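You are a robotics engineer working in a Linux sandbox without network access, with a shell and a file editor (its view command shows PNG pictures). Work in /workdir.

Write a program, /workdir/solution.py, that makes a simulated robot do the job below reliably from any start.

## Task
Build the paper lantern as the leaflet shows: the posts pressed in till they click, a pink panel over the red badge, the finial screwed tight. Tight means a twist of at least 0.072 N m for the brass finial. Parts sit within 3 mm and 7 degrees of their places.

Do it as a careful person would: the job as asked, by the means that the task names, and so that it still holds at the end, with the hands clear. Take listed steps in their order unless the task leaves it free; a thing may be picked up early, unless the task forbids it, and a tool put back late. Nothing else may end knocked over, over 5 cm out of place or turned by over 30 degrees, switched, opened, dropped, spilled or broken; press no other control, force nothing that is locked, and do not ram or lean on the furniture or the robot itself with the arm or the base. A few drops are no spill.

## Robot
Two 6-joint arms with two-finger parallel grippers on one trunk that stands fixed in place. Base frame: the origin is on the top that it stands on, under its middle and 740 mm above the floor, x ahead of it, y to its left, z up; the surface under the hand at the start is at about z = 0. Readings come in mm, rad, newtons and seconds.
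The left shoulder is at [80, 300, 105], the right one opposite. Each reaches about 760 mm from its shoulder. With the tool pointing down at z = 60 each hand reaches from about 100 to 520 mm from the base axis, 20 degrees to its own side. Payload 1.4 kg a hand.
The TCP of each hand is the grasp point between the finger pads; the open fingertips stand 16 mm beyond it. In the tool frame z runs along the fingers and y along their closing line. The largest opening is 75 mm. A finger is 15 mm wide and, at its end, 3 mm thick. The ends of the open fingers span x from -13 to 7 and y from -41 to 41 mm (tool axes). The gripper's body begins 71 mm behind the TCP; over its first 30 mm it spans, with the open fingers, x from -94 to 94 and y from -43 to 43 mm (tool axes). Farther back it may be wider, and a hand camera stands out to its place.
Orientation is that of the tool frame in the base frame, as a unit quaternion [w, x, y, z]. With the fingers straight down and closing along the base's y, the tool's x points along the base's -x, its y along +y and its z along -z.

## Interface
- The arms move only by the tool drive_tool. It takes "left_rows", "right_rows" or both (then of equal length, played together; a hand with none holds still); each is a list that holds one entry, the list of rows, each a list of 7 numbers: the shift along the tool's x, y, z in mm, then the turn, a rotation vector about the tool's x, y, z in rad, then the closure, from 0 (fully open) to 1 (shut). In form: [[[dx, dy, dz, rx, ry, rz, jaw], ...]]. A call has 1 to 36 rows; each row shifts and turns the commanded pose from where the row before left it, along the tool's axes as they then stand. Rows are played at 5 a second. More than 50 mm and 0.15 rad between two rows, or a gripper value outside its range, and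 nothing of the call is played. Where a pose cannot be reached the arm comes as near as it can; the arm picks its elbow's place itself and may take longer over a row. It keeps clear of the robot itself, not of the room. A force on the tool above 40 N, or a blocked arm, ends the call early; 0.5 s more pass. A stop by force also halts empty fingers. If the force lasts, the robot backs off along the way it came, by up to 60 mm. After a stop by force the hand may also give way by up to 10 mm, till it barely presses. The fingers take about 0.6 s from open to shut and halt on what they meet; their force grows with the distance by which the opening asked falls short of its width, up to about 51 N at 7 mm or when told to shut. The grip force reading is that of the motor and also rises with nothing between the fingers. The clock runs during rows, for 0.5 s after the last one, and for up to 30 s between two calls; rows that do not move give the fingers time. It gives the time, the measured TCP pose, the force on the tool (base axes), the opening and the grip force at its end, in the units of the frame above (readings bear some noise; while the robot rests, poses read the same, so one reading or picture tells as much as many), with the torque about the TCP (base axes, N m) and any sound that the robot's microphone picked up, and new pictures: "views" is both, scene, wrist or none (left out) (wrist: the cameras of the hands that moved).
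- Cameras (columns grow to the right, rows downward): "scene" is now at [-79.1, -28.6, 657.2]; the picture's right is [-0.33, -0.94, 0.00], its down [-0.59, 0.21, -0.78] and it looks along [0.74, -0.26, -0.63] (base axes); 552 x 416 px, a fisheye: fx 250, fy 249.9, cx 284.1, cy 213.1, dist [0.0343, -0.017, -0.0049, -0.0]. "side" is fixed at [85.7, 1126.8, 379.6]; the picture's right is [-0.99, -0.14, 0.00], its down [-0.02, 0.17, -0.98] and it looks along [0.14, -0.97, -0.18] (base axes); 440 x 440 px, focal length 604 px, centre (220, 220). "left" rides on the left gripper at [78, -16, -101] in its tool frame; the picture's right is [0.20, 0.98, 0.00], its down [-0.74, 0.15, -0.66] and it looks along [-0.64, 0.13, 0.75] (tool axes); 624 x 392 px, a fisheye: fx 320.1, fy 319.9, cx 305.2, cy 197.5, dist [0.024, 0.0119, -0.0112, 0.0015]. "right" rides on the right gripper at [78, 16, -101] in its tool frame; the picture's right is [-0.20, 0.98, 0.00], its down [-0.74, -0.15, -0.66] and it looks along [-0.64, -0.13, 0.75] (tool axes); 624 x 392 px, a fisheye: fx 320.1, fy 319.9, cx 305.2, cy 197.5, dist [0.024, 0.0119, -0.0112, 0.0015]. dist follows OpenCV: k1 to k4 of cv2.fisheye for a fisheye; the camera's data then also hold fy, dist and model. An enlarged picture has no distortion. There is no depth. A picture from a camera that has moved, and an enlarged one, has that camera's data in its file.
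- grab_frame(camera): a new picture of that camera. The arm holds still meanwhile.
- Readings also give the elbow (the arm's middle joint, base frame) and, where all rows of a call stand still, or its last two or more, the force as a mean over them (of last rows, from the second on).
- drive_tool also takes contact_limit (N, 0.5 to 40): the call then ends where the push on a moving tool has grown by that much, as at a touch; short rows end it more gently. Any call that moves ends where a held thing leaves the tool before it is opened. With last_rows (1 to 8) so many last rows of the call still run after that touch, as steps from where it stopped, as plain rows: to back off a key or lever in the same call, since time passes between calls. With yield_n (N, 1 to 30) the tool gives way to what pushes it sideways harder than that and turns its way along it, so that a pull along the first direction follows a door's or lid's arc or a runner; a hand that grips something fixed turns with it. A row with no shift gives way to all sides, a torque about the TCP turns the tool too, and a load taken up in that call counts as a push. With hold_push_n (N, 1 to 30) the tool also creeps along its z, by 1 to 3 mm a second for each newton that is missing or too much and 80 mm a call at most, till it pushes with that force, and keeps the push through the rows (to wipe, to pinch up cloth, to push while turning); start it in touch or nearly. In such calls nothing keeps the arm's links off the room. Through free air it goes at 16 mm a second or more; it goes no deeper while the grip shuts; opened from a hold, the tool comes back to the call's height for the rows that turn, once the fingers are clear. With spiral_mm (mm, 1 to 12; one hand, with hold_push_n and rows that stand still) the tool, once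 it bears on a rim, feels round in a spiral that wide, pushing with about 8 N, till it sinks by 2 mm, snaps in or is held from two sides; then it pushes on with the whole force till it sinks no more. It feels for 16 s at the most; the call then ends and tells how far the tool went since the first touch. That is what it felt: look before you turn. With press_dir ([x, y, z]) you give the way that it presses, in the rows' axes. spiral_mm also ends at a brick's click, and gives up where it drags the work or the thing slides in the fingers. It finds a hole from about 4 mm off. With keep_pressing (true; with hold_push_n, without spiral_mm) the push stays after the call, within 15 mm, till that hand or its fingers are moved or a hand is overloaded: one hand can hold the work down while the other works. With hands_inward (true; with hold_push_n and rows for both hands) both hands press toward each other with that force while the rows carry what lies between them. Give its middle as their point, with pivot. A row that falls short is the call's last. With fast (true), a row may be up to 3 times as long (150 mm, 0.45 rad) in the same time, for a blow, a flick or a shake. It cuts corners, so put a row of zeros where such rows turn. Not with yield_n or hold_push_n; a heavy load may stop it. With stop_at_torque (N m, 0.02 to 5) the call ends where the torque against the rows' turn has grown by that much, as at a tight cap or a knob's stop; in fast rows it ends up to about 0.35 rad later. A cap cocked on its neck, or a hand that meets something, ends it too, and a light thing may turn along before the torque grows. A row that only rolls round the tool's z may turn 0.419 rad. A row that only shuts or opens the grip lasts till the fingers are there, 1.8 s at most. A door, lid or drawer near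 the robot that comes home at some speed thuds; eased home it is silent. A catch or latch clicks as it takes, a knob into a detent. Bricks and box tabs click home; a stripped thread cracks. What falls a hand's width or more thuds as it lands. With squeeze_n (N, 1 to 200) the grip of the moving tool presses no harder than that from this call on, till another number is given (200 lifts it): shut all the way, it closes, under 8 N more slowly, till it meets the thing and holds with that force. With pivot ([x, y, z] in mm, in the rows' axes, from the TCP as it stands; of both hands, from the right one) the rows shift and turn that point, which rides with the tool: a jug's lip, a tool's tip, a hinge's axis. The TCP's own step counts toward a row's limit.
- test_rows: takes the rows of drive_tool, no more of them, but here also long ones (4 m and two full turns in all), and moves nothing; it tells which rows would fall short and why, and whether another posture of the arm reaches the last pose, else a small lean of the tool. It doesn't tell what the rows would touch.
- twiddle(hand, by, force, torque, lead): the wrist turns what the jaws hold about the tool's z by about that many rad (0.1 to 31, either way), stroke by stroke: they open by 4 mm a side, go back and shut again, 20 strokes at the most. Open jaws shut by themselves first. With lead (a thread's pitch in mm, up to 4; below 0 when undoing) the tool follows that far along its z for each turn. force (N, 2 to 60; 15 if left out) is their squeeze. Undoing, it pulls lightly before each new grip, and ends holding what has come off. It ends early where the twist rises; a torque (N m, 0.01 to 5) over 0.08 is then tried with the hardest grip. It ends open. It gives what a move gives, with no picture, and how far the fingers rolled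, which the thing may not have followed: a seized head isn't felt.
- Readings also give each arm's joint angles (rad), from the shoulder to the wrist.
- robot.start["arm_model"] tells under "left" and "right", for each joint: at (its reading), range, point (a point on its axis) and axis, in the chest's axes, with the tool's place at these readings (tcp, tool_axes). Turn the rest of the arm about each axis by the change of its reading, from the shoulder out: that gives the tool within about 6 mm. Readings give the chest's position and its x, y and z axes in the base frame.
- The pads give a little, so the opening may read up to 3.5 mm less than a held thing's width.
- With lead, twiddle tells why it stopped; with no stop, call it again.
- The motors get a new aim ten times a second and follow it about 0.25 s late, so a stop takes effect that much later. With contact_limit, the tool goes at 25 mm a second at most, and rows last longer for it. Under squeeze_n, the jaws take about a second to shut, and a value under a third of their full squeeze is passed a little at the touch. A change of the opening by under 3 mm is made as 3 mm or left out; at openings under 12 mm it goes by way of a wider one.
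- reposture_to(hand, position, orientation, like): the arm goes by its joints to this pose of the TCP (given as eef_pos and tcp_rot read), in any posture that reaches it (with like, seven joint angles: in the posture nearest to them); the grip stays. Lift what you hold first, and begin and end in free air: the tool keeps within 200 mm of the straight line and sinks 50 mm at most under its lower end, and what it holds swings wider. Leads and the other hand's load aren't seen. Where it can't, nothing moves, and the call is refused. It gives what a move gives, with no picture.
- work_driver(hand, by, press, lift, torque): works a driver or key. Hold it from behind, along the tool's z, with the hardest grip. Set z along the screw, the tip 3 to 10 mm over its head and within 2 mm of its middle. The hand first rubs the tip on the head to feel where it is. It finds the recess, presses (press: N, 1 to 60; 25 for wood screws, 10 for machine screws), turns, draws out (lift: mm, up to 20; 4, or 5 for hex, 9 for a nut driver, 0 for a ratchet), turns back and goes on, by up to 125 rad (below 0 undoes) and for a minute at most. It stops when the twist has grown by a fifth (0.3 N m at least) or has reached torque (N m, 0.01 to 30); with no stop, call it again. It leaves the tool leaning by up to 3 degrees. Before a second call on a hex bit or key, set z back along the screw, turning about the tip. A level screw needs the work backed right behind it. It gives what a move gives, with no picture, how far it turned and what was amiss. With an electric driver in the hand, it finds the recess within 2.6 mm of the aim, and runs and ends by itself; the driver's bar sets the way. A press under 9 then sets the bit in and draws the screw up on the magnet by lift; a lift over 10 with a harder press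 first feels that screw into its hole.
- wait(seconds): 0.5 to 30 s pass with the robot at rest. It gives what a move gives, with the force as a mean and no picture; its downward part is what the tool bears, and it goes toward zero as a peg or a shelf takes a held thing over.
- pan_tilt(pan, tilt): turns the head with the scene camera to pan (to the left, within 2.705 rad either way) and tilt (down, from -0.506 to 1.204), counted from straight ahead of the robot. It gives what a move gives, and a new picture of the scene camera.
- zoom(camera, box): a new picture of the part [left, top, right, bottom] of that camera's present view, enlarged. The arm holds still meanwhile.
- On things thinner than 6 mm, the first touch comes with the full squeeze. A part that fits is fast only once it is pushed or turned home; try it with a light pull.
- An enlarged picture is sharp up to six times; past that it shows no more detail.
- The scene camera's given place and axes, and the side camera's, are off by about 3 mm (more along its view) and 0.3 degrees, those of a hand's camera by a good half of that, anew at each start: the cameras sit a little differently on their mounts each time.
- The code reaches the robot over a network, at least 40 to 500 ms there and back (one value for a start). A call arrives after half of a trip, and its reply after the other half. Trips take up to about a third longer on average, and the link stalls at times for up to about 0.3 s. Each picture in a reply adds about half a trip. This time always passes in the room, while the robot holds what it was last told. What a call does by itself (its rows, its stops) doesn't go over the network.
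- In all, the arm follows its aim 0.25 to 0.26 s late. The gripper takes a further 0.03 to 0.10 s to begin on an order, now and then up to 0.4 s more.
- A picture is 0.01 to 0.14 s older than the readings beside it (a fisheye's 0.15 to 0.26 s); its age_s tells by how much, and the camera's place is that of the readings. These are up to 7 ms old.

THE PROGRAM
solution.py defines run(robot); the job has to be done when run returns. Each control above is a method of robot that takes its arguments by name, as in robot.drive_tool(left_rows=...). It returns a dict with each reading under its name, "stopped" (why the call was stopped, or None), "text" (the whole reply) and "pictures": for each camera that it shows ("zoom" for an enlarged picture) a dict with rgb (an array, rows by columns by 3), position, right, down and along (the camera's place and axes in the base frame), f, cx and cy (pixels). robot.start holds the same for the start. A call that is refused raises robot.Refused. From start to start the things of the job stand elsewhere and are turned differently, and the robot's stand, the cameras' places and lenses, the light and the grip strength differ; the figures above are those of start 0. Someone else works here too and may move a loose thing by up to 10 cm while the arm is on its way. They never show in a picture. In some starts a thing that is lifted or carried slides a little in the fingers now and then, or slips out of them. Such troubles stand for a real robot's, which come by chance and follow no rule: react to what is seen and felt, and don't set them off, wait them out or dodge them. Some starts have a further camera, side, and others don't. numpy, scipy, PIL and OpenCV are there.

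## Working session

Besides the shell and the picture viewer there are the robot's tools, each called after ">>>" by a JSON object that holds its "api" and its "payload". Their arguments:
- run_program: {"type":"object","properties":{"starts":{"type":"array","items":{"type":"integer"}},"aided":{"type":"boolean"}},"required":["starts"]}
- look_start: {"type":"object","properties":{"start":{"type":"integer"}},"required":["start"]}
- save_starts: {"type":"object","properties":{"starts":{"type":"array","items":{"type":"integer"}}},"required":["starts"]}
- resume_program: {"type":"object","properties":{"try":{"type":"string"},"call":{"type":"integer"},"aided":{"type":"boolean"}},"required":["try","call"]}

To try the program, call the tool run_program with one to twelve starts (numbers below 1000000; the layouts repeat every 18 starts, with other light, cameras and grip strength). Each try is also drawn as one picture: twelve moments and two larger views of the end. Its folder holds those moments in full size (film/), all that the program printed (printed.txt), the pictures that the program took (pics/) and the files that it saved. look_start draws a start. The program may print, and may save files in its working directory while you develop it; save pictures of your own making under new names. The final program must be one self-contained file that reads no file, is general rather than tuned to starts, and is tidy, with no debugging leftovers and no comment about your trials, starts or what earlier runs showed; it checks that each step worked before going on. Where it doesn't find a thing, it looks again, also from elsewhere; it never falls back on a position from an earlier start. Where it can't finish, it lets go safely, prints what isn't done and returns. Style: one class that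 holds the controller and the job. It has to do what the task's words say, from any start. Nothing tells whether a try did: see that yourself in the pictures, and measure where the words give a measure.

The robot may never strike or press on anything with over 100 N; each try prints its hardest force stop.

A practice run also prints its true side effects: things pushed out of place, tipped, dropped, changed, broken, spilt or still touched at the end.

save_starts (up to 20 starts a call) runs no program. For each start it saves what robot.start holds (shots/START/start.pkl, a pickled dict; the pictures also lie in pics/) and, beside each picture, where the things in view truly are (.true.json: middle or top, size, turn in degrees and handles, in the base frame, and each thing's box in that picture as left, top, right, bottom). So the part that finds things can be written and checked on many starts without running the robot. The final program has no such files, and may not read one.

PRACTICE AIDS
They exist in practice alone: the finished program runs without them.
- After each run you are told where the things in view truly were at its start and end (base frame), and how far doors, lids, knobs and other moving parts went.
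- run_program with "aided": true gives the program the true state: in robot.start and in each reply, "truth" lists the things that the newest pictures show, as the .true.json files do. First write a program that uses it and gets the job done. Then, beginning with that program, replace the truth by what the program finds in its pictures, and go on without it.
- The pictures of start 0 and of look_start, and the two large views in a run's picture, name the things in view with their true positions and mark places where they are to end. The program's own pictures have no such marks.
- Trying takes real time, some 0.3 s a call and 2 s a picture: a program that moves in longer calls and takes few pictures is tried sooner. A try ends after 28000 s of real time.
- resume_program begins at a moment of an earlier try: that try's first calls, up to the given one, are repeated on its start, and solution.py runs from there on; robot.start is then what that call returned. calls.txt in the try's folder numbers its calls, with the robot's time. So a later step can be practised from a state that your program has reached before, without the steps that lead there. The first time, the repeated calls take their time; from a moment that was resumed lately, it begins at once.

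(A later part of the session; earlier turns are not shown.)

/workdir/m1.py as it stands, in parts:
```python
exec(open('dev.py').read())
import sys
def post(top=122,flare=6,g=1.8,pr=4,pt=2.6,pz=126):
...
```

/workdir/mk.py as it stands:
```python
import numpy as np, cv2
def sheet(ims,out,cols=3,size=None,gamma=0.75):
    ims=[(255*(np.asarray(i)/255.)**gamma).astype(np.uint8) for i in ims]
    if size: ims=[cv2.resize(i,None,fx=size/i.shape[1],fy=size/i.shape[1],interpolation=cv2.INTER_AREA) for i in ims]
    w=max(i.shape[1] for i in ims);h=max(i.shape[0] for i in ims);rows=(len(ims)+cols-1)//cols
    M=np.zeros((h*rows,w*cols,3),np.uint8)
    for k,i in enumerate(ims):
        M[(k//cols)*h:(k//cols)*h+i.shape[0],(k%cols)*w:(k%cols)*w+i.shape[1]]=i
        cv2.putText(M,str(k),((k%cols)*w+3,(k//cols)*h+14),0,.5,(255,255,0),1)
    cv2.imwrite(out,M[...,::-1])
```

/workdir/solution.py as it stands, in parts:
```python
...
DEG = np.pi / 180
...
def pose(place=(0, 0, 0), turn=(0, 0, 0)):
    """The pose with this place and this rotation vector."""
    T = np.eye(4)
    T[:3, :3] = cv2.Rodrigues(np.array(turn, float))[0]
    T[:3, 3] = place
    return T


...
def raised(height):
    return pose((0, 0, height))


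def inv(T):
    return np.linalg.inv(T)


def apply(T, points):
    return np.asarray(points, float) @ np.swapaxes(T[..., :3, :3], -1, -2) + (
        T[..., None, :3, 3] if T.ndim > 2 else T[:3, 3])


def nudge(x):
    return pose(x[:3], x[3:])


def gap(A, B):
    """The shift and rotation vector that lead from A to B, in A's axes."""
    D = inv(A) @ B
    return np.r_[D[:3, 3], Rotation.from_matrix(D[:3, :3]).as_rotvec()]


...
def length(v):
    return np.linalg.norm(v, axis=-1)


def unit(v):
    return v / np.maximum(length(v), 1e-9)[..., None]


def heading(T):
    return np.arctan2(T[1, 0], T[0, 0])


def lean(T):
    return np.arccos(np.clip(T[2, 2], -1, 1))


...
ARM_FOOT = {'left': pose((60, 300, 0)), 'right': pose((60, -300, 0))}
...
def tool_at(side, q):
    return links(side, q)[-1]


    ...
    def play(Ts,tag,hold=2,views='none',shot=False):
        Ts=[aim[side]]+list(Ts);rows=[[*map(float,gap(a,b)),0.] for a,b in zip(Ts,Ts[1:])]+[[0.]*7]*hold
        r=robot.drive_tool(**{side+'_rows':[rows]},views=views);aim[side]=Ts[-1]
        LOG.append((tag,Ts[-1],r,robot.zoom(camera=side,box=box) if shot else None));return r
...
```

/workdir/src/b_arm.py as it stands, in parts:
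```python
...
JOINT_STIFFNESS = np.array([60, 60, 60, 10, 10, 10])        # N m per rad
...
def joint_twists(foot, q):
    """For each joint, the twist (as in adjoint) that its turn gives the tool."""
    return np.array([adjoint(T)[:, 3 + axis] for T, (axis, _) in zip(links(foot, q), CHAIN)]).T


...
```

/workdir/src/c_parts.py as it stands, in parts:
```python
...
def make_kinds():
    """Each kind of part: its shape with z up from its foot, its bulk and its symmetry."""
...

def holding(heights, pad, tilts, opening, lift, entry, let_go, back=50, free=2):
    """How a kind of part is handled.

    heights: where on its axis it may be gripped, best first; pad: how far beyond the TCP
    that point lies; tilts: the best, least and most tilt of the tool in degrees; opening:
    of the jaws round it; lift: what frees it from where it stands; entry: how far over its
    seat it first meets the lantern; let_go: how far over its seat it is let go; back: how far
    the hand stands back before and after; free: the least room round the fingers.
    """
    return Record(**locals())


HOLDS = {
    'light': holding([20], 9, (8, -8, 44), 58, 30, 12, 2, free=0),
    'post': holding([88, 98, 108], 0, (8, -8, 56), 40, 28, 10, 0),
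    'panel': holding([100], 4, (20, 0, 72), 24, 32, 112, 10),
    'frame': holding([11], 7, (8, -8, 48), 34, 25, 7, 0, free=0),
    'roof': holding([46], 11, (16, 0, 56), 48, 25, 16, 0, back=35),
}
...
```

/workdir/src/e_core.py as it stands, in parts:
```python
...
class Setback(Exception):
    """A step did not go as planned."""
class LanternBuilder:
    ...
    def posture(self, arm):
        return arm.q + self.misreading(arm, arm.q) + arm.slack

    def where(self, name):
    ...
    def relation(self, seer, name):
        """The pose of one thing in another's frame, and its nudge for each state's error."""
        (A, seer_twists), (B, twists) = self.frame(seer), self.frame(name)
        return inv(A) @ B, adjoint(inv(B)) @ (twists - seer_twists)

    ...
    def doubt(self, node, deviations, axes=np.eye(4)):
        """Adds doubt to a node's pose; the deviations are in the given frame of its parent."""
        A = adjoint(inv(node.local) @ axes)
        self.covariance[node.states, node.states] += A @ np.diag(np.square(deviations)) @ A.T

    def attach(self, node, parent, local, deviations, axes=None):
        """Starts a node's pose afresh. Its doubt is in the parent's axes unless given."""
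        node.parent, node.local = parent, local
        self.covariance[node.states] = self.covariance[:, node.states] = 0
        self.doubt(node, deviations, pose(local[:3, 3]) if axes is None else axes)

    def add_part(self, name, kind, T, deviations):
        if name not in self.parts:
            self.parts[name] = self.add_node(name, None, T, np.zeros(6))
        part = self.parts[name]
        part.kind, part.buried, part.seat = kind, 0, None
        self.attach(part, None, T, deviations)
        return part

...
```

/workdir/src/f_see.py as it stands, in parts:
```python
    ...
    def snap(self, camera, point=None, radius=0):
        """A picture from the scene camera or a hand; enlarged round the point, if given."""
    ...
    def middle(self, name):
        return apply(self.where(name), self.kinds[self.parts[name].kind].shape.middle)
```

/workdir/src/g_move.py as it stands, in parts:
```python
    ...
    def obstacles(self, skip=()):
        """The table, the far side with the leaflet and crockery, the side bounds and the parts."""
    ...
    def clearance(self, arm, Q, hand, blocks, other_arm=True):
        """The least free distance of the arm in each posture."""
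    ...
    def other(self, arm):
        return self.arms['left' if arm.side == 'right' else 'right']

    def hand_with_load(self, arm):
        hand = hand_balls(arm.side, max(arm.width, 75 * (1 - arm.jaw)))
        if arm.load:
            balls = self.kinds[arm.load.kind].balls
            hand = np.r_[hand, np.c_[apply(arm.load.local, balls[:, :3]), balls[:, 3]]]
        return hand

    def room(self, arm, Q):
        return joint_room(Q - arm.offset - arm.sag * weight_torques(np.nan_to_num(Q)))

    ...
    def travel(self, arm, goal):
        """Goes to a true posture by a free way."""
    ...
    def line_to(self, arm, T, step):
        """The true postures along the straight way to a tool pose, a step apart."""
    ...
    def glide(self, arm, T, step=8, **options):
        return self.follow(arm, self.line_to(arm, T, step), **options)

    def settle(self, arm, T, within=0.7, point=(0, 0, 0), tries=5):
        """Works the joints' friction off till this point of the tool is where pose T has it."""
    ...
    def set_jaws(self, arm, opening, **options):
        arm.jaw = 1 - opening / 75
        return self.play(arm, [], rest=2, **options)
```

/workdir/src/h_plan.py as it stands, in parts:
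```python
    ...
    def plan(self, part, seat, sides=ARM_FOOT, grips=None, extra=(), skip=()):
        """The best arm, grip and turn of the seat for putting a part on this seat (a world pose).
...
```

```bash
cd /workdir; cat src/g_move.py src/h_plan.py; cat p1.py; cat dev.py
```

```text
    # ------------------------------------------------------------ keeping clear

    def obstacles(self, skip=()):
        """The table, the far side with the leaflet and crockery, the side bounds and the parts."""
        blocks = [block(2000, 2000, -500, 0), block(300, 2000, 0, 145, (832, 0)),
                  (pose((512, 0, 0), (0, 29 * DEG, 0)) @ pose((50, 0, 155)), np.array([50, 2000, 155])),
                  block(2000, 100, 0, 1500, (0, self.right_bound - 100)),
                  block(50, 50, 0, 110), (pose((0, 0, 100), (0, -12 * DEG, 0)), np.array([35, 35, 700]))]
        if self.left_bound is not None:
            blocks.append(block(1000, 300, 0, 58, (1180, self.left_bound + 300)))
        for name, part in self.parts.items():
            if name not in skip:
                T = self.where(name)
                blocks += [(T @ B, half) for B, half in self.kinds[part.kind].blocks]
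        return blocks + self.racks

    def clearance(self, arm, Q, hand, blocks, other_arm=True):
        """The least free distance of the arm in each posture."""
        middles, radii = body_balls(arm.foot.local, Q, hand)
        gaps = [(distance_to_block(middles[:, 2:], *B) - radii[2:]).min(1) for B in blocks]
        own = length(middles[:, 15:, None] - middles[:, None, :6]) - radii[15:, None] - radii[:6]
        gaps.append(own.min((1, 2)) - 10)
        if other_arm:
            other = self.other(arm)
            theirs, sizes = body_balls(other.foot.local, self.posture(other), HAND_BULK)
            between_arms = length(middles[:, :, None] - theirs[0]) - radii[:, None] - sizes
            gaps.append(between_arms.min((1, 2)) - 25)
        return np.min(gaps, 0)

    def other(self, arm):
        return self.arms['left' if arm.side == 'right' else 'right']

    def hand_with_load(self, arm):
        hand = hand_balls(arm.side, max(arm.width, 75 * (1 - arm.jaw)))
        if arm.load:
            balls = self.kinds[arm.load.kind].balls
            hand = np.r_[hand, np.c_[apply(arm.load.local, balls[:, :3]), balls[:, 3]]]
        return hand

    def room(self, arm, Q):
        return joint_room(Q - arm.offset - arm.sag * weight_torques(np.nan_to_num(Q)))

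    def find_way(self, arm, goal):
        """Postures from here to the goal, joined by free straight moves of the joints."""
        ends = np.array([self.posture(arm), goal])
        hand = self.hand_with_load(arm)
        blocks = self.obstacles([arm.load.name] if arm.load else [])
        tight = self.clearance(arm, ends, hand, blocks)
        places = tool_at(arm.foot.local, ends)[:, :3, 3]

        def free(Q):
            away = length(tool_at(arm.foot.local, Q)[:, None, :3, 3] - places)
            need = np.minimum((np.minimum(.7 * tight, tight - 1) + .15 * away).min(1), 22)
            return self.clearance(arm, Q, hand, blocks) > need

        def distance(a, b):
            return length((a - b) * [450, 400, 300, 200, 170, 100])

        def leg_is_free(a, b):
            return free(np.linspace(a, b, 3 + int(distance(a, b) / 14))).all()

        if leg_is_free(*ends):
            return [goal]
        for spread in (.12, .3, .5):
            share = np.clip(self.random.uniform(-.4, 1.4, (70, 1)), 0, 1)
            lifts = self.random.uniform(0, 1, (70, 1)) * [0, -.4, -.2, 0, 0, 0]
            stops = ends[0] + share * (goal - ends[0]) + lifts + spread * self.random.normal(size=(70, 6))
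            stops = np.clip(stops, JOINT_LOW + .06 + arm.offset, JOINT_HIGH - .06 + arm.offset)
            stops = np.r_[ends, stops[free(stops)]]
            cost = distance(stops[:, None], stops) + 60
            cost[0, 1] = cost[1, 0] = np.inf
            proven = set()
            for _ in range(120):
                before, way = dijkstra(cost, indices=1, return_predecessors=True)[1], [0]
                if before[0] < 0:
                    break
                while way[-1] != 1:
                    way.append(before[way[-1]])
                for leg in zip(way, way[1:]):
                    if leg not in proven and not leg_is_free(*stops[list(leg)]):
                        cost[leg] = cost[leg[::-1]] = np.inf
                        break
                    proven.add(leg)
                else:
                    return list(stops[way[1:]])
        raise Setback(f'no free way for the {arm.side} arm')

    # ------------------------------------------------------------ moving

    def play(self, arm, aims, rest=1, **options):
        """Plays commanded poses, one a row, and then rests for some rows."""
        aims = [arm.aim, *aims]
        aims += aims[-1:] * rest
        for i in range(0, len(aims) - 1, 36):
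            batch = aims[i:i + 37]
            rows = [[*map(float, gap(a, b)), float(arm.jaw)] for a, b in zip(batch, batch[1:])]
            reply = self.take(self.robot.drive_tool(**{arm.side + '_rows': [rows]}, **options))
            arm.aim = batch[-1]
            if reply['stopped']:
                arm.aim = tool_at(ARM_FOOT[arm.side], arm.q + arm.trim)
                arm.way = np.zeros(6)
                raise Setback(f'the {arm.side} arm was stopped: {reply["stopped"]}')
        return reply

    def follow(self, arm, Q, rest=1, push=0., **options):
        """Moves through true postures, one a row, leading each joint by its friction and play."""
        commands, last = [], self.posture(arm)
        for q in Q:
            arm.way = np.where(abs(q - last) > 4e-4, np.sign(q - last), arm.way)
            commands.append(q + (JOINT_LAG + JOINT_PLAY) * arm.way)
            last = q
        commands = np.array(commands) - self.misreading(arm, np.asarray(Q)) + arm.trim + push
        commands = np.clip(commands, JOINT_LOW, JOINT_HIGH)
        aims = []
        for T in tool_at(ARM_FOOT[arm.side], commands):
            last = aims[-1] if aims else arm.aim
            step = gap(last, T)
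            count = int(max(length(step[:3]) / 46, length(step[3:]) / .14)) + 1
            aims += [between(last, T, k / count) for k in range(1, count)] + [T]
        return self.play(arm, aims, rest, **options)

    def travel(self, arm, goal):
        """Goes to a true posture by a free way."""
        last = self.posture(arm)
        for stop in self.find_way(arm, goal):
            poses = tool_at(arm.foot.local, np.linspace(last, stop, 11))
            steps = np.array([gap(a, b) for a, b in zip(poses, poses[1:])])
            rows = 3 + int(12 * max(length(steps[:, :3]).max() / 40, length(steps[:, 3:]).max() / .125))
            share = np.linspace(0, 1, rows + 1)[1:, None]
            share -= np.sin(2 * np.pi * share) / (2 * np.pi) * .25
            arm.trim = arm.trim * .6
            self.follow(arm, last + share * (stop - last), rest=0)
            last = stop

    def line_to(self, arm, T, step):
        """The true postures along the straight way to a tool pose, a step apart."""
        here = self.where(arm.side)
        away = gap(here, T)
        count = 1 + int(max(length(away[:3]), 120 * length(away[3:])) / step)
        Q = joints_for(arm.foot.local, np.array([between(here, T, (k + 1) / count)
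                                                 for k in range(count)]))
        if self.room(arm, Q).min() < -.01:
            raise Setback(f'the {arm.side} arm cannot reach')
        return Q

    def glide(self, arm, T, step=8, **options):
        return self.follow(arm, self.line_to(arm, T, step), **options)

    def settle(self, arm, T, within=0.7, point=(0, 0, 0), tries=5):
        """Works the joints' friction off till this point of the tool is where pose T has it."""
        goal = self.line_to(arm, T, 1e3)[0]
        for _ in range(tries):
            here = self.where(arm.side)
            off = length((apply(here, point) - apply(T, point)) * [1, 1, .6])
            if off < within and length(gap(here, T)[3:]) < .015 * within:
                return True
            error = goal - self.posture(arm)
            arm.trim = np.clip(arm.trim + .7 * error, -.04, .04)
            self.follow(arm, [np.where(abs(error) > 8e-4, goal, self.posture(arm))])
        return False

    def set_jaws(self, arm, opening, **options):
        arm.jaw = 1 - opening / 75
        return self.play(arm, [], rest=2, **options)

    # ------------------------------------------------------------ choosing grips

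    def grips(self, part):
        """Ways to hold an upright part: the tool's pose in the part's frame, and a cost."""
        hold = HOLDS[part.kind]
        ways = self.kinds[part.kind].ways
        return [(raised(z) @ tool_turn(k * 2 * np.pi / ways, tilt * DEG) @ raised(-hold.pad),
                 abs(tilt - hold.tilts[0]) * (.3 if tilt < hold.tilts[0] else 1) + 8 * rank)
                for rank, z in enumerate(hold.heights) for k in range(ways)
                for tilt in range(hold.tilts[1], hold.tilts[2] + 1, 4)]

    def plan(self, part, seat, sides=ARM_FOOT, grips=None, extra=(), skip=()):
        """The best arm, grip and turn of the seat for putting a part on this seat (a world pose).

        With grips given, the part is in the hand already.
        """
        hold, ways = HOLDS[part.kind], self.kinds[part.kind].ways
        picking = grips is None
        G, cost = (np.array(v) for v in zip(*(self.grips(part) if picking else grips)))
        T, turns = self.where(part.name), spin(2, np.arange(ways) * 2 * np.pi / ways)
        back = raised(-hold.back)
        picks = np.stack([T @ G @ back, T @ G, raised(hold.lift) @ T @ G], 1)
        seats = (seat @ turns)[None, :] @ G[:, None]
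        loose = raised(hold.let_go) @ seats
        places = np.stack([raised(hold.entry + HOVER) @ seats, loose, loose @ back], 2)
        options = []
        for side in sides:
            arm = self.arms[side]
            Qa, Qb = joints_for(arm.foot.local, picks), joints_for(arm.foot.local, places)
            strain_a = self.strain(arm, Qa).max(1) if picking else np.zeros(len(G))
            strain_b = self.strain(arm, Qb).max(2)
            if ways > 4:
                strain_b[strain_b > np.sort(strain_b, 1)[:, 1:2]] = np.inf
            total = (cost + strain_a)[:, None] + 1.5 * strain_b
            options += [(total[g, k], side, g, k, Qa[g], Qb[g, k])
                        for g, k in zip(*np.nonzero(np.isfinite(total)))]
        blocks = self.obstacles([part.name, *skip]) + list(extra)
        best, gaps = None, {}
        for total, side, g, k, Qa, Qb in sorted(options, key=lambda option: option[0])[:150]:
            if best and total > best.cost:
                break
            arm, hand = self.arms[side], hand_balls(side, hold.opening)
            if picking and (side, g) not in gaps:
                gaps[side, g] = self.clearance(arm, Qa, hand, blocks, False).min()
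            free = gaps.get((side, g), np.inf)
            if free > hold.free:
                free = min(free, self.clearance(arm, Qb, hand, blocks, False).min())
            total += 3 * max(hold.free + 6 - free, 0)
            if free > hold.free and not (best and best.cost < total):
                best = Record(cost=total, arm=arm, grip=G[g], turn=turns[k], free=free, Qa=Qa, Qb=Qb)
        return best

    def strain(self, arm, Q):
        """A cost for postures near a joint limit or far out, where the arm is softest."""
        room = self.room(arm, Q)
        Q = np.nan_to_num(Q)
        strain = (150 * np.maximum(.12 - room, 0) + 25 * np.maximum(1.3 - Q[..., 2], 0) ** 2
                  + 10 * np.maximum(Q[..., 1], 0) ** 2 + 5 * Q[..., 4] ** 2 + Q[..., 5] ** 2)
        return np.where(room > .035, strain, np.inf)

exec(open('dev.py').read().replace("for f in sorted(glob.glob('/workdir/src/[a-y]_*.py')): exec(compile(open(f).read(),f,'exec'))","exec(''.join(open(f).read() for f in sorted(glob.glob('/workdir/src/[a-y]_*.py'))))"))
import sys
NAMES={'lantern base':'base','lantern panel':'panel','battery tea light':'light','top frame':'frame','lantern roof':'roof','lantern post':'post','brass finial':'finial'}
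def world(s):
    st=pickle.load(open(f'shots/{s}/start.pkl','rb'));b=LanternBuilder(Record(start=st));n={}
    for t in sorted(truth(s),key=lambda t:t['centre'][0]):
        k=NAMES.get(t['name'])
        if k:
            n[k]=n.get(k,0)+1;T=pose((*t['centre'][:2],t['centre'][2]-t['size'][2]/2),(0,0,t['yaw']*DEG))
            b.add_part(k+(f' {n[k]}' if k in('post','panel') else ''),k,T,[1]*6)
            if k in('post','panel'):b.racks.append((T@raised(-T[2,3])@raised(13),np.array([42,12,13]) if k=='panel' else np.array([16,36,11])))
    ys=[b.where(n)[1,3] for n in b.parts];b.right_bound=min(-430,min(ys)-120);b.left_bound=max(ys)+60
    return b
def tilt(p):
    if not p:return '  ---  '
    return '%s%3d/%-3d'%(p.arm.side[0],round(np.arccos(-p.grip[2,2])/DEG),p.cost)
def rehearse(b,yaw,shift=(0,0)):
    keep={n:p.local for n,p in b.parts.items()};B=b.parts['base'].local=pose(b.where('base')[:3,3]+[*shift,0],(0,0,yaw*DEG));o=''
    seats=[('light',raised(14))]+[(f'post {i+1}',pose((43*a,43*c,16))) for i,(a,c) in enumerate(CORNERS)]
    seats+=[('panel 1',pose((0,-43,26))),('panel 2',pose((0,43,26))),('panel 3',pose((43,0,26),(0,0,np.pi/2))),('panel 4',pose((-43,0,26),(0,0,np.pi/2))),('frame',raised(138)),('roof',raised(141))]
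    for n,S in seats:
        if n in b.parts:o+=' '+tilt(b.plan(b.parts[n],B@S));b.parts[n].local=B@S
        else:o+='    ?    '
    for n,T in keep.items():b.parts[n].local=T
    return o
if __name__=='__main__':
  for s in range(18):
    t0=time.time();b=world(s);y=heading(b.where('base'))/DEG
    print('%2d'%s,b.where('base')[:2,3],'%4d'%y,rehearse(b,y),'%.1f'%(time.time()-t0))
import glob,pickle,json,time
for f in sorted(glob.glob('/workdir/src/[a-y]_*.py')): exec(compile(open(f).read(),f,'exec'))
from mk import sheet
np.set_printoptions(precision=2,suppress=True,linewidth=170)
def truth(s):
    th={}
    for f in sorted(glob.glob(f'/workdir/shots/{s}/pics/*.true.json')):
        for t in json.load(open(f))['things']: th[(t['name'],tuple(t.get('centre',[])))]=t
    return list(th.values())
def read_pose(r,side):
    w,x,y,z=r[side+'_tcp_rot'];return pose(r[side+'_eef_pos'],Rotation.from_quat([x,y,z,w]).as_rotvec())
def nothing(p):return np.zeros(len(p),bool)
def draw(pic,items,scale=1,gamma=.7):
    im=cv2.resize((255*(pic['rgb']/255.)**gamma).astype(np.uint8),None,fx=scale,fy=scale,interpolation=cv2.INTER_CUBIC)
    for it in items:
        line=it if not isinstance(it,tuple) else outline(pic,it[0],it[1],nothing,2000)
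        for u in line.pixels: cv2.circle(im,tuple(np.round((u+.5)*scale-.5).astype(int)),1 if scale>1 else 0,(0,255,0),-1)
    return im
```

View /workdir/start0/pics/000_scene.png

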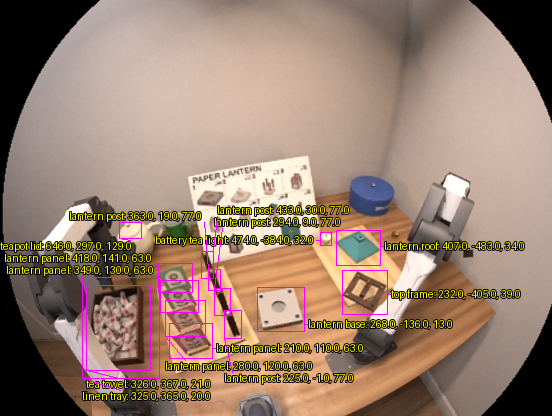

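```bash
cd /workdir; cat ex2.py; cat lib0.py; ls runs runs/008_start1; cat runs/008_start1/calls.txt | head -20; python -c "
import pickle
s=pickle.load(open('shots/0/start.pkl','rb'))
print(s.keys()); print(s['text'][:3000])
import json
print(json.dumps(json.load(open('shots/0/pics/000_scene.true.json')),indent=0)[:2500])
"; cat mk.py mont.py
```

```text
import pickle
def read_pose(r,side):
    w,x,y,z=r[side+'_tcp_rot'];return pose(r[side+'_eef_pos'],Rotation.from_quat([x,y,z,w]).as_rotvec())
def proj(p,P):
    v=np.array(P,float)-p['position'];c=np.array([v@p['right'],v@p['down'],v@p['along']])
    r=np.hypot(c[0],c[1]);th=np.arctan2(r,c[2]);k=p['dist'];td=th*(1+k[0]*th**2+k[1]*th**4+k[2]*th**6+k[3]*th**8)
    return np.array([p['cx']+p['f']*td*c[0]/r,p['cy']+p['fy']*td*c[1]/r])
def run(robot):
    rng=np.random.default_rng(1);LOG=[('start',robot.start)];side='right'
    things={t['name']:t for t in robot.start['truth']}
    B=np.array(things['lantern base']['centre']);aim={s:read_pose(robot.start,s) for s in LENS}
    def play(Ts,tag,hold=2,views='none',shot=False):
        Ts=[aim[side]]+list(Ts);rows=[[*map(float,gap(a,b)),0.] for a,b in zip(Ts,Ts[1:])]+[[0.]*7]*hold
        r=robot.drive_tool(**{side+'_rows':[rows]},views=views);aim[side]=Ts[-1]
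        LOG.append((tag,Ts[-1],r,robot.zoom(camera=side,box=box) if shot else None));return r
    T=pose((B[0]-15,B[1]-15,150))@tool_turn(.65,.1);q=joints_for(side,T)
    r=play(tool_at(side,np.linspace(joints_for(side,aim[side]),q,20))[1:],'go',views='wrist')
    u=proj(r['pictures'][side],B);h=120;u=np.clip(u,h,[624-h,392-h]);box=[int(u[0]-h),int(u[1]-h),int(u[0]+h),int(u[1]+h)]
    for k in range(8):play([pose((0,0,.02*(-1)**k))@aim[side]],'tiny')
    for j,step,n in ((0,.002,12),(4,.004,12),(5,.004,10),(1,.004,10),(2,.004,10),(3,.004,10)):
        for sg in (1,-1):
            for k in range(n):
                q[j]+=sg*step;play([tool_at(side,q)],'j%d'%j,shot=j in(0,4) or k%3==0)
    d=np.array([.005,.011,.012,.011,.010,.007])
    for k in range(10):
        q1=q+rng.normal(size=6)*.01
        Q=[q1+d*a*(-1)**i for i,a in enumerate(np.linspace(1.7,.4,16)) for _ in (0,1)]+[q1]
        play(tool_at(side,np.array(Q)),'dither',shot=True)
    for k in range(12):
        Ts=[pose((0,0,z))@T for z in (10,20,30,30,30)];play(Ts,'up')
        Ts=[pose((0,0,z))@T for z in (25,20,15,10,5,0)];play(Ts,'down',shot=True)
    pickle.dump(LOG,open('log.pkl','wb'))
import numpy as np, pickle, time, os
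from scipy.spatial.transform import Rotation as Rot
np.set_printoptions(precision=2,suppress=True,linewidth=170)
J=[0,1,3,4,5,6]
def pose_of(r,side):
    T=np.eye(4);w,x,y,z=r[side+'_tcp_rot'];T[:3,:3]=Rot.from_quat([x,y,z,w]).as_matrix();T[:3,3]=r[side+'_eef_pos'];return T
def tool(p,az,tilt,roll=0):
    R=Rot.from_euler('z',az,degrees=True).as_matrix()@Rot.from_euler('y',-tilt,degrees=True).as_matrix()@np.diag([-1,1,-1.])@Rot.from_euler('z',roll,degrees=True).as_matrix()
    T=np.eye(4);T[:3,:3]=R;T[:3,3]=p;return T
def rows_between(A,B,jaw,step=25,ang=0.1):
    d=B[:3,3]-A[:3,3];w=Rot.from_matrix(A[:3,:3].T@B[:3,:3]).as_rotvec()
    n=int(max(1,np.ceil(np.linalg.norm(d)/step),np.ceil(np.linalg.norm(w)/ang)))
    rows=[];R=A[:3,:3]
    for i in range(n):
        rows.append([*map(float,R.T@d/n),*map(float,w/n),jaw]);R=R@Rot.from_rotvec(w/n).as_matrix()
    return rows
class H:
    def __init__(s,robot,side):
        s.r=robot;s.side=side;s.cmd=pose_of(robot.start,side);s.jaw=0.;s.last=robot.start
    def go(s,T,tag='',step=25,ang=0.1,hold=0,**k):
        rows=rows_between(s.cmd,T,s.jaw,step,ang)+[[0,0,0,0,0,0,s.jaw]]*hold
        for i in range(0,len(rows),36):
            r=s.r.drive_tool(**{s.side+'_rows':[rows[i:i+36]]},**k)
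        s.cmd=T.copy();s.last=r;s.rep(tag);return r
    def rep(s,tag):
        r=s.last;M=pose_of(r,s.side)
        print(tag,'t',r['clock'],'pos',M[:3,3],'err',M[:3,3]-s.cmd[:3,3],np.degrees(Rot.from_matrix(M[:3,:3]@s.cmd[:3,:3].T).as_rotvec()),'F',r[s.side+'_contact_force'],'q',r[s.side+'_joint angles'],'w',r[s.side+'_width'],r['stopped'])
    def by(s,d,tag='',**k):
        T=s.cmd.copy();T[:3,3]+=d;return s.go(T,tag,**k)
CAM={'left':np.array([78,-16,-101.]),'right':np.array([78,16,-101.])}
def look_pose(side,target,dist,az,tilt,roll=0,ang=20):
    T=tool([0,0,0],az,tilt,roll)
    d=np.array([-np.sin(np.radians(ang)),0,np.cos(np.radians(ang))])
    T[:3,3]=np.array(target)-T[:3,:3]@(CAM[side]+d*dist);return T
def proj(p,P):
    v=np.array(P,float)-p['position'];c=np.array([v@p['right'],v@p['down'],v@p['along']])
    if 'dist' in p:
        r=np.hypot(c[0],c[1]);th=np.arctan2(r,c[2]);k=p['dist'];td=th*(1+k[0]*th**2+k[1]*th**4+k[2]*th**6+k[3]*th**8)
        return np.array([p['cx']+p['f']*td*c[0]/r,p['cy']+p['fy']*td*c[1]/r])
    return np.array([p['cx']+p['f']*c[0]/c[2],p['cy']+p['f']*c[1]/c[2]])
LOG=[]
def zoom_at(robot,cam,pic,P,rad,tag=''):
    u=proj(pic,P);h=pic['f']*rad/np.linalg.norm(np.array(P)-pic['position'])
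    H_,W_=pic['rgb'].shape[:2];h=min(h,H_/2-1)
    u=np.clip(u,h,[W_-h,H_-h])
    r=robot.zoom(camera=cam,box=[int(u[0]-h),int(u[1]-h),int(u[0]+h),int(u[1]+h)])
    LOG.append((tag,cam,r));return r
runs:
002_start0
003_start0
004_start0
005_start1
006_start1
007_start1
007_start3
007_start6
008_start1

runs/008_start1:
calls.txt
film
film.png
log.pkl
pics
printed.txt
solution.py
1 4.8 s drive_tool
2 6.2 s drive_tool
3 7.5 s drive_tool
4 8.9 s drive_tool
5 10.2 s drive_tool
6 11.5 s drive_tool
7 12.9 s drive_tool
8 14.2 s drive_tool
9 15.5 s drive_tool
10 16.8 s drive_tool
11 17.1 s zoom
12 18.5 s drive_tool
13 18.7 s zoom
14 20.1 s drive_tool
15 20.3 s zoom
16 21.6 s drive_tool
17 21.8 s zoom
18 23.3 s drive_tool
19 23.5 s zoom
20 24.9 s drive_tool
dict_keys(['stopped', 'text', 'clock', 'left_eef_pos', 'left_tcp_rot', 'left_contact_force', 'left_wrist_torque', 'left_width', 'left_grasp_force', 'left_joint angles', 'left_elbow', 'right_eef_pos', 'right_tcp_rot', 'right_contact_force', 'right_wrist_torque', 'right_width', 'right_grasp_force', 'right_joint angles', 'right_elbow', 'chest position', 'chest axes', 'head pan, tilt', 'pictures', 'arm_model'])
clock: 0.0
left_eef_pos: [399.0, 294.5, 115.1]
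left_tcp_rot: [-0.003, -0.002, 1.0, -0.005]
left_contact_force: [0.0, -0.9, -0.2]
left_wrist_torque: [-0.04, 0.0, 0.02]
left_width: 75.0
left_grasp_force: 0.1
left_joint angles: [0.01, 0.438, 0.0, 1.33, 1.381, 1.56, 0.012]
left_elbow: [192.0, 299.0, 343.9]
right_eef_pos: [189.5, -629.7, 117.5]
right_tcp_rot: [-0.001, 0.002, 1.0, -0.006]
right_contact_force: [-0.1, 0.2, -0.2]
right_wrist_torque: [0.02, 0.0, -0.03]
right_width: 75.0
right_grasp_force: 0.2
right_joint angles: [-1.084, 0.38, 0.0, 1.401, 1.349, 1.578, -1.077]
right_elbow: [115.1, -404.1, 349.9]
chest position: [-0.1, 0.0, 105.1]
chest axes: [[1.0, 0.0, 0.0], [0.0, 1.0, 0.0], [0.0, 0.0, 1.0]]
head pan, tilt: [-0.339, 0.675]
{
"time_s": 0.0,
"things": [
{
"name": "lantern base",
"centre": [
268.0,
-136.0,
13.0
],
"size": [
112.0,
113.0,
26.0
],
"yaw": -97.0,
"tilt": 0,
"foot_top_z": [
0.0,
26.0
],
"box": [
257,
287,
304,
331
]
},
{
"name": "lantern panel",
"centre": [
210.0,
110.0,
63.0
],
"size": [
75.0,
2.0,
110.0
],
"yaw": -82.0,
"tilt": 2,
"foot_top_z": [
8.0,
118.0
],
"box": [
169,
323,
212,
358
]
},
{
"name": "lantern panel",
"centre": [
349.0,
130.0,
63.0
],
"size": [
75.0,
2.0,
110.0
],
"yaw": -82.0,
"tilt": 2,
"foot_top_z": [
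8.0,
118.0
],
"box": [
160,
280,
198,
312
]
},
{
"name": "lantern panel",
"centre": [
280.0,
120.0,
63.0
],
"size": [
75.0,
2.0,
110.0
],
"yaw": -82.0,
"tilt": 2,
"foot_top_z": [
8.0,
118.0
],
"box": [
165,
300,
205,
336
]
},
{
"name": "lantern panel",
"centre": [
418.0,
141.0,
63.0
],
"size": [
75.0,
2.0,
110.0
],
"yaw": -82.0,
"tilt": 2,
"foot_top_z": [
8.0,
118.0
],
"box": [
158,
263,
192,
292
]
},
{
"name": "battery tea light",
"centre": [
474.0,
-384.0,
32.0
],
"size": [
38.0,
38.0,
47.0
],
"yaw": -89.0,
"tilt": 0,
"foot_top_z": [
8.0,
55.0
],
"box": [
320,
232,
331,
245
]
},
{
"name": "top frame",
"centre": [
232.0,
-405.0,
39.0
],
"size": [
108.0,
108.0,
62.0
],
"yaw": -56.0,
"tilt": 0,
"foot_top_z": [
8.0,
70.0
],
"box": [
342,
270,
387,
314
]
},
{
"name": "lantern roof",
"centre": [
407.0,
-483.0,
34.0
],
"size": [
117.0,
117.0,
51.0
],
"yaw": -170.0,
"tilt": 0,
"foot_top_z": [
8.0,
59.0
],
"box": [
336,
230,
380,
265
]
},
{
"name": "lantern post",
"centre": [
225.0,
-1.0,
77.0
],
"size": [
18.0,
18.0,
129.0
],
"yaw": -82.0,
"tilt": 0,
"foot_top_z": [
12.0,
141.0
],
"box": [
224,
310,
241,
338
]
},
{
"name": "lantern post",
"centre": [
294.0,
9.0,
77.0
],
"size": [
18.0,
18.0,
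129.0
],
"yaw": -82.0,
"tilt": 0,
"foot_top_z": [
12.0,
141.0
],
"box": [
214,
288,
230,
315
]
},
{
"name": "lantern post",
"centre": [
363.0,
19.0,
77.0
],
"size": [
18.0,
18.0,
129.0
],
"yaw": -82.0,
"tilt": 0,
"foot_top_z": [
12.0,
141.0
],
"box": [
208,
269,
220,
290
]
},
{
"name": "lantern post",
"centre": [
433.0,
30.0,
77.0
],
"size": [
18.0,
18.0,
129.0
],
"yaw": -82.0,
"tilt": 0,
"foot_top_z": [
12.0,
141.0
],
"box": [
201,
251,
213,
278
]
},
{
"name": "brass finial",
"centre": [
403.0,
-665.0,
12.0
],
"size": [
24.0,
24.0,
30.0
],
"yaw": -108.0,
"tilt": 90,
"foot_top_z": [
0.0,
24.0
]
},
{
"name": "tea towel",
"centre": [
326.0,
367.0,
21.0
],
"corners": [
[
207.0,
443.0,
20.0
],
[
207.0,
282.0,
19.0
],
[
443.0,
296.0,
7.0
],
[
443.0,
437.0,
7.0
]
],
"top
import numpy as np, cv2
def sheet(ims,out,cols=3,size=None,gamma=0.75):
    ims=[(255*(np.asarray(i)/255.)**gamma).astype(np.uint8) for i in ims]
    if size: ims=[cv2.resize(i,None,fx=size/i.shape[1],fy=size/i.shape[1],interpolation=cv2.INTER_AREA) for i in ims]
    w=max(i.shape[1] for i in ims);h=max(i.shape[0] for i in ims);rows=(len(ims)+cols-1)//cols
    M=np.zeros((h*rows,w*cols,3),np.uint8)
    for k,i in enumerate(ims):
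        M[(k//cols)*h:(k//cols)*h+i.shape[0],(k%cols)*w:(k%cols)*w+i.shape[1]]=i
        cv2.putText(M,str(k),((k%cols)*w+3,(k//cols)*h+14),0,.5,(255,255,0),1)
    cv2.imwrite(out,M[...,::-1])
import sys
from PIL import Image, ImageDraw
def mont(files,out,cols=2,scale=1.0,label=True):
    ims=[Image.open(f).convert('RGB') for f in files]
    ims=[i.resize((int(i.width*scale),int(i.height*scale)),Image.LANCZOS) for i in ims]
    w=max(i.width for i in ims);h=max(i.height for i in ims)
    rows=(len(ims)+cols-1)//cols
    M=Image.new('RGB',(w*cols,h*rows))
    for k,i in enumerate(ims):
        if label: ImageDraw.Draw(i).text((3,3),'/'.join(files[k].split('/')[-3:]).replace('/pics',''),fill=(255,255,0))
        M.paste(i,((k%cols)*w,(k//cols)*h))
    M.save(out)
if __name__=='__main__':
    mont(sys.argv[4:],sys.argv[1],int(sys.argv[2]),float(sys.argv[3]))
```

```bash
cd /workdir; cat > src/i_hand.py <<'EOF'
    # ------------------------------------------------------------ places for the arms

    def viewpoints(self, arm, point, near, far, margin):
        """Free postures from which the hand's camera sees the point over its fingers."""
        Q = self.random.uniform([-.7, -.6, .8, .5, -.7, -1.6], [.7, 1.1, 2.4, 1.45, .7, 1.6], (15000, 6))
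        Q[:, 0] += np.arctan2(*(point - arm.foot.local[:3, 3])[1::-1])
        C = tool_at(arm.foot.local, Q) @ arm.mount
        seen = np.einsum('nij,ni->nj', C[:, :3, :3], point - C[:, :3, 3])
        Q = Q[(length(seen) > near) & (length(seen) < far) & (unit(seen) @ unit(np.array([0, -.25, 1])) > .97)
              & (C[:, 2, 3] - point[2] > .65 * length(seen)) & (self.room(arm, Q) > .05)]
        if len(Q):
            Q = Q[self.clearance(arm, Q, self.hand_with_load(arm), self.obstacles()) > margin]
        return Q

    def park(self, arm, avoid=()):
        """Draws an arm back, out of the way of the other one and of the head's view."""
        outward = 1 if arm.side == 'left' else -1
        Q = np.array([(outward * swing, *rest, 0, 0) for swing in np.arange(-.2, 1.5, .2)
                      for rest in ((-.55, 1.9, 1.2), (-.2, 1.7, 1.3))])
        free = self.clearance(arm, Q, self.hand_with_load(arm), self.obstacles(), False)
        goal = Q[np.argmax(np.minimum(free, 50) + 15 * outward * Q[:, 0])]
        if abs(goal - self.posture(arm)).max() > .15:
            self.travel(arm, goal)

    def look(self, camera, names, radius=0):
        """Takes a picture and measures the named parts in it; tells for each if it is there."""
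        point = np.mean([self.middle(name) for name in names[:1]], 0) if radius else None
        picture = self.snap(camera, point, radius)
        return [self.measure(picture, name) for name in names]

    def calibrate(self, arm, views=4):
        """Learns an arm's errors by looking at the base from several postures."""
        seen = []
        arm.jaw = 0
        for _ in range(2 * views):
            Q = self.viewpoints(arm, self.middle('base'), 190, 330, 25 if seen else 45)
            if not len(Q):
                continue
            merit = -length(Q - self.posture(arm))
            if seen:
                merit = .3 * merit + length((Q[:, None] - seen) * [2, 1.5, 1.5, 1.5, 1.5, .8]).min(1)
            self.travel(arm, Q[merit.argmax()])
            self.play(arm, [], rest=1)
            picture = self.snap(arm.side)
            if self.measure(picture, 'base', least=.62, tries=12):
                seen.append(self.posture(arm))
                for name in self.parts:
                    if name != 'base' and self.parts[name].kind in ('post', 'frame', 'roof', 'light'):
                        self.measure(picture, name, least=.7, tries=1)
            if len(seen) == views:
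                arm.calibrated = True
                return
        raise Setback(f'the {arm.side} camera does not find the base')

    # ------------------------------------------------------------ picking and placing

    def pick(self, part, arm, grip):
        hold = HOLDS[part.kind]
        back = raised(-hold.back)
        self.park(self.other(arm))
        if not arm.calibrated:
            self.calibrate(arm)
        arm.jaw = 1 - hold.opening / 75
        self.travel(arm, self.line_to(arm, self.where(part.name) @ grip @ back, 1e3)[0])
        self.play(arm, [], rest=1)
        if not self.look(arm.side, [part.name])[0]:
            raise Setback(f'the {part.name} is not where it was')
        self.settle(arm, self.where(part.name) @ grip @ back, 2.5)
        self.glide(arm, self.where(part.name) @ grip)
        self.look(arm.side, [part.name])
        self.settle(arm, self.where(part.name) @ grip, 1.2)
        off = gap(grip, inv(self.where(part.name)) @ self.where(arm.side))
        self.set_jaws(arm, 0, squeeze_n=hold.squeeze)
        if abs(arm.width - hold.width) > 4:
            raise Setback(f'the {part.name} is not in the fingers')
        arm.load = part
        self.attach(part, arm.side, inv(grip @ nudge(off * [1, 0, 1, 0, 1, 0])),
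                    [1.2, .4, 1.2, .015, .04, .015], np.eye(4))
        self.glide(arm, raised(hold.lift) @ self.where(arm.side), step=5)

    def carry_to(self, arm, T):
        """The tool pose that has the held part at pose T."""
        return T @ inv(arm.load.local)

    def sight_load(self, arm, marks):
        """Measures the held part and what it is to meet with the hand's and the head's camera."""
        name = arm.load.name
        found = self.look(arm.side, [*marks, name])[-1]
        picture = self.snap('scene', self.middle(name) * .5 + self.middle(marks[0]) * .5, 110)
        for mark in marks:
            self.measure(picture, mark)
        return self.measure(picture, name) or found

    def push(self, arm, T, force, steps=4, **options):
        """Holds the tool at pose T and bears down on the held part with a growing force."""
        q = self.line_to(arm, T, 1e3)[0]
        twists = joint_twists(arm.foot.local, q)
        point = apply(T, arm.load.local[:3, 3])
        torques = -force * 1e-3 * (twists[:3] + np.cross(twists[3:].T, point).T)[2]
        share = np.linspace(0, 1, steps + 1)[1:, None]
        return self.follow(arm, [q] * steps, push=share * torques / JOINT_STIFFNESS, **options)
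EOF
python - <<'EOF'
import re
s=open('/workdir/src/c_parts.py').read()
s=s.replace("def holding(heights, pad, tilts, opening, lift, entry, let_go, back=50, free=2):","def holding(heights, pad, tilts, opening, width, squeeze, lift, entry, let_go, back=50, free=2):")
s=s.replace("(8, -8, 44), 58, 30","(8, -8, 44), 58, 37, 20, 30").replace("(8, -8, 56), 40, 28","(8, -8, 56), 40, 17, 200, 28").replace("(20, 0, 72), 24, 32","(20, 0, 72), 24, 2, 15, 32").replace("(8, -8, 48), 34, 25","(8, -8, 48), 34, 15, 200, 25").replace("(16, 0, 56), 48, 25","(16, 0, 56), 48, 27, 200, 25")
open('/workdir/src/c_parts.py','w').write(s)
s=open('/workdir/dev.py').read()
s=s.replace("for f in sorted(glob.glob('/workdir/src/[a-y]_*.py')): exec(compile(open(f).read(),f,'exec'))","open('/workdir/tmp/all.py','w').write(''.join(open(f).read()+'\\n' for f in sorted(glob.glob('/workdir/src/[a-y]_*.py'))));exec(compile(open('/workdir/tmp/all.py').read(),'/workdir/tmp/all.py','exec'))")
open('/workdir/dev.py','w').write(s)
s=open('/workdir/p1.py').read().split('\n',1)[1]
open('/workdir/p1.py','w').write("exec(open('dev.py').read())\n"+s)
EOF
cat > build.sh <<'EOF'
#!/bin/bash
# build.sh [dev-tail]  : concatenates the sources
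cd /workdir
python - "$@" <<'PY'
import glob,sys
s=''
for f in sorted(glob.glob('src/[a-y]_*.py')):
    t=open(f).read().strip('\n')
    s+=('' if not s else '\n\n' if t.startswith(' ') else '\n\n\n')+t
for f in (['devlib.py']+sys.argv[1:] if sys.argv[1:] else ['src/z_run.py']):s+='\n\n\n'+open(f).read().strip('\n')
open('solution.py','w').write(s+'\n');compile(s,'solution.py','exec')
PY
EOF
chmod +x build.sh
cat > devlib.py <<'EOF'
import pickle,glob,json,time,traceback,os
np.set_printoptions(precision=2,suppress=True,linewidth=200)
NAMES={'lantern base':'base','lantern panel':'panel','battery tea light':'light','top frame':'frame','lantern roof':'roof','lantern post':'post','brass finial':'finial'}
LOGF=open('log.txt','w')
def say(*a):print(*a,file=LOGF,flush=True)
def vals(a):return ' '.join('%.1f'%v for v in a)
def g6(d):return vals(d[:3])+' | '+vals(d[3:]/DEG)
class Proxy:
    def __init__(s,robot,calls=0):s.r=robot;s.start=robot.start;s.Refused=robot.Refused;s.calls=calls;s.log=[];s.clock=0;s.truth=[];s.pics=0
    def __getattr__(s,n):
        f=getattr(s.r,n)
        def g(**k):
            r=f(**k);s.calls+=1;s.clock=r.get('clock',s.clock);s.last=r;s.pics+=len(r.get('pictures',{}))
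            if r.get('truth'):s.truth=r['truth']
            s.log.append((s.calls,n,k,{a:b for a,b in r.items() if a not in('pictures','truth')}))
            extra=[l for l in r['text'].split('\n') if any(w in l.lower() for w in('sound','heard','stop','click','thud','crack','short','microph'))]
            if extra:say('   #%d'%s.calls,n,extra)
            return r
        return g
class Dev(LanternBuilder):
    def tag(s):return '#%d t%.0f'%(s.robot.calls,s.robot.clock)
    def measure(s,picture,name,*a,**k):
        before=s.relation(picture['node'],name)[0];global LASTFIT;LASTFIT=None;t0=time.process_time()
        r=super().measure(picture,name,*a,**k);f=LASTFIT
        if f:
            say('  ',s.tag(),'see',picture['node'],name,r,'sc %.2f sh %d su %.0f'%(f.score,f.shown,f.surprise),'d',g6(gap(before,s.relation(picture['node'],name)[0])),'cpu %.2f'%(time.process_time()-t0))
            if 'draw' not in picture:picture['draw']=(255*(picture['rgb']/255.)**.7).astype(np.uint8)
            for u in f.line.pixels[::2]:cv2.circle(picture['draw'],tuple(np.round(u).astype(int)),0,(0,255,0) if r else (255,0,0),-1)
            cv2.imwrite('fit_%03d.jpg'%s.robot.calls,picture['draw'][...,::-1],[1,92])
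        return r
    def follow(s,arm,Q,*a,**k):
        r=super().follow(arm,Q,*a,**k)
        say('  ',s.tag(),arm.side[0],'move',len(Q),'at',vals(s.where(arm.side)[:3,3]),'qerr',vals((s.posture(arm)-Q[-1])*1e3),'way',arm.way.astype(int),'trim',vals(arm.trim*1e3),'off',vals(s.where(arm.side)[:3,3]-tool_at(arm.foot.local,Q[-1])[:3,3]),'F',vals(arm.force),'w',arm.width)
        return r
    def note(s,*a):say(s.tag(),*a)
    def versus(s,name):
        k=s.parts[name].kind;m=s.middle(name);c=[t for t in s.robot.truth if NAMES.get(t['name'])==k]
        if c:
            t=min(c,key=lambda t:length(t['centre']-m));say('   truth',name,t['centre'],t['yaw'],t['tilt'],'est',vals(m),'%.1f %.1f'%(heading(s.where(name))/DEG,lean(s.where(name))/DEG))
    def checkpoint(s,tag):
        r=s.robot;s.robot=None;v=s.views;pickle.dump((r.calls,s.__dict__),open('ck_%s.pkl'%tag,'wb'));s.robot=r;s.note('checkpoint',tag,'call',r.calls)
    def aided_survey(s):
        B=[t for t in s.robot.start['truth'] if t['name']=='lantern base'][0]['centre']
        for n in range(18):
            th={}
            for f in sorted(glob.glob(f'/workdir/shots/{n}/pics/*.true.json')):
                for t in json.load(open(f))['things']: th[(t['name'],tuple(t.get('centre',[])))]=t
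            if ('lantern base',tuple(B)) in th:break
        n={}
        for t in sorted([t for t in th.values() if t['name'] in NAMES],key=lambda t:t['centre'][0]):
            k=NAMES[t['name']];n[k]=n.get(k,0)+1;T=pose((*t['centre'][:2],t['centre'][2]-t['size'][2]/2),(0,0,t['yaw']*DEG))
            if k=='finial':continue
            s.add_part(k+(f' {n[k]}' if k in('post','panel') else ''),k,T,{'base':[3,3,.3,.002,.002,.05],'light':[3,3,3,.1,.1,.01]}.get(k,[3,3,1,.02,.02,.05]))
            if k in('post','panel'):s.racks.append((T@raised(-T[2,3])@raised(13),np.array([42,12,13]) if k=='panel' else np.array([16,36,11])))
        ys=[s.where(n)[1,3] for n in s.parts];s.right_bound=min(-430,min(ys)-120);s.left_bound=max(ys)+60
_fo=fit_outline
def fit_outline(*a,**k):
    global LASTFIT
    LASTFIT=_fo(*a,**k);return LASTFIT
def begin(robot,ck=None):
    if not ck:return Dev(Proxy(robot))
    calls,d=pickle.load(open(ck,'rb'));b=Dev.__new__(Dev);b.__dict__.update(d);b.robot=Proxy(robot,calls);b.kinds=make_kinds();return b
def guarded(b,f):
    t0=time.time()
    try:f(b)
    except Exception:say(traceback.format_exc());print(traceback.format_exc()[-400:])
    pickle.dump(b.robot.log,open('log.pkl','wb'));b.checkpoint('end');print('calls',b.robot.calls,'pics',b.robot.pics,'clock',b.robot.clock,'real %.0f'%(time.time()-t0))
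EOF
cat > ex3.py <<'EOF'
def job(b):
    b.aided_survey()
    for a in b.arms.values():b.park(a)
    b.look('scene',['base'],100);b.look('scene',['post 2','post 1','post 3','post 4'],130)
    for n in b.parts:b.versus(n)
    part=b.parts['post 1'];seat=pose((43,43,16))
    p=b.plan(part,b.where('base')@seat);arm=p.arm;b.note('plan',arm.side,p.cost,np.arccos(-p.grip[2,2])/DEG)
    b.pick(part,arm,p.grip);b.versus('base');b.versus('post 1');b.note('offsets',arm.offset*1e3,'foot',g6(gap(ARM_FOOT[arm.side],arm.foot.local)))
    b.look(arm.side,[part.name]);b.versus('post 1')
    S=lambda h:b.carry_to(arm,b.where('base')@raised(h)@seat@p.turn)
    b.travel(arm,b.line_to(arm,S(20),1e3)[0]);b.play(arm,[],1)
    rel=lambda:b.note('rel',g6(gap(b.where('base')@seat@p.turn,b.where(part.name))))
    b.doubt(part,[1,.1,1,.004,.03,.004])
    b.sight_load(arm,['base']);rel();b.versus('post 1')
    b.settle(arm,S(14),.7,part.local[:3,3]);rel()
    b.sight_load(arm,['base']);rel()
    b.settle(arm,S(13),.7,part.local[:3,3]);rel()
    b.checkpoint('hover')
    b.glide(arm,S(2),step=3);rel()
    b.sight_load(arm,['base']);rel();b.versus('post 1')
    for F in (4,8,12,16,22,28):
        b.push(arm,S(0),F,steps=2,rest=2);rel();say(b.robot.last['text'][-300:])
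        if 'click' in b.heard.lower():break
    b.push(arm,S(0),0,steps=2,rest=2);rel()
    b.sight_load(arm,['base']);rel();b.versus('post 1')
    b.set_jaws(arm,40);b.glide(arm,b.where(arm.side)@raised(-50))
def run(robot):guarded(begin(robot),job)
EOF
./build.sh ex3.py
```

```text
(no output)
```

>>> {"api": "run_program", "payload": {"starts": [0], "aided": true}}

```text
start 0: the program ran to its end; ended at 107 s after 59 calls; force stops 0; side effects: none; picture: runs/009_start0/film.png
truly, at the start (base frame, mm): lantern base middle [268.0, -136.0, 13.0], turned -97.0 degrees; lantern panel middle [210.0, 110.0, 63.0], turned -82.0 degrees; lantern panel middle [349.0, 130.0, 63.0], turned -82.0 degrees; lantern panel middle [280.0, 120.0, 63.0], turned -82.0 degrees; lantern panel middle [418.0, 141.0, 63.0], turned -82.0 degrees; battery tea light middle [474.0, -384.0, 32.0], turned -89.0 degrees; top frame middle [232.0, -405.0, 39.0], turned -56.0 degrees; lantern roof middle [407.0, -483.0, 34.0], turned -170.0 degrees; lantern post middle [225.0, -1.0, 77.0], turned -82.0 degrees; lantern post middle [294.0, 9.0, 77.0], turned -82.0 degrees; lantern post middle [363.0, 19.0, 77.0], turned -82.0 degrees; lantern post middle [433.0, 30.0, 77.0], turned -82.0 degrees; brass finial middle [403.0, -665.0, 12.0], turned -108.0 degrees; tea towel middle [326.0, 367.0, 21.0], its own corners [[207.0, 438.0, 7.0], [207.0, 282.0, 19.0], [443.0, 296.0, 7.0], [443.0, 437.0, 7.0]], 32% lying open; linen tray middle [325.0, 365.0, 20.0], turned -90.0 degrees; teapot lid middle [646.0, 297.0, 129.0], turned -70.0 degrees
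truly, at the end (base frame, mm): lantern base middle [268.0, -136.0, 13.0], turned -96.0 degrees; lantern panel middle [210.0, 110.0, 63.0], turned -82.0 degrees; lantern panel middle [349.0, 131.0, 63.0], turned -82.0 degrees; lantern panel middle [280.0, 120.0, 63.0], turned -82.0 degrees; lantern panel middle [418.0, 141.0, 63.0], turned -82.0 degrees; battery tea light middle [474.0, -384.0, 32.0], turned -89.0 degrees; top frame middle [232.0, -405.0, 39.0], turned -56.0 degrees; lantern roof middle [407.0, -483.0, 34.0], turned -170.0 degrees; lantern post middle [306.0, -184.0, 81.0], turned 173.0 degrees; lantern post middle [294.0, 9.0, 77.0], turned -82.0 degrees; lantern post middle [363.0, 19.0, 77.0], turned -82.0 degrees; lantern post middle [433.0, 30.0, 77.0], turned -82.0 degrees; brass finial middle [403.0, -665.0, 12.0], turned -108.0 degrees; post board middle [318.0, 86.0, 13.0], turned -82.0 degrees; leaflet middle [605.0, -170.0, 133.0], turned -90.0 degrees; roof board middle [355.0, -450.0, 4.0], turned -90.0 degrees
calls 59 pics 18 clock 106.6 real 133
```

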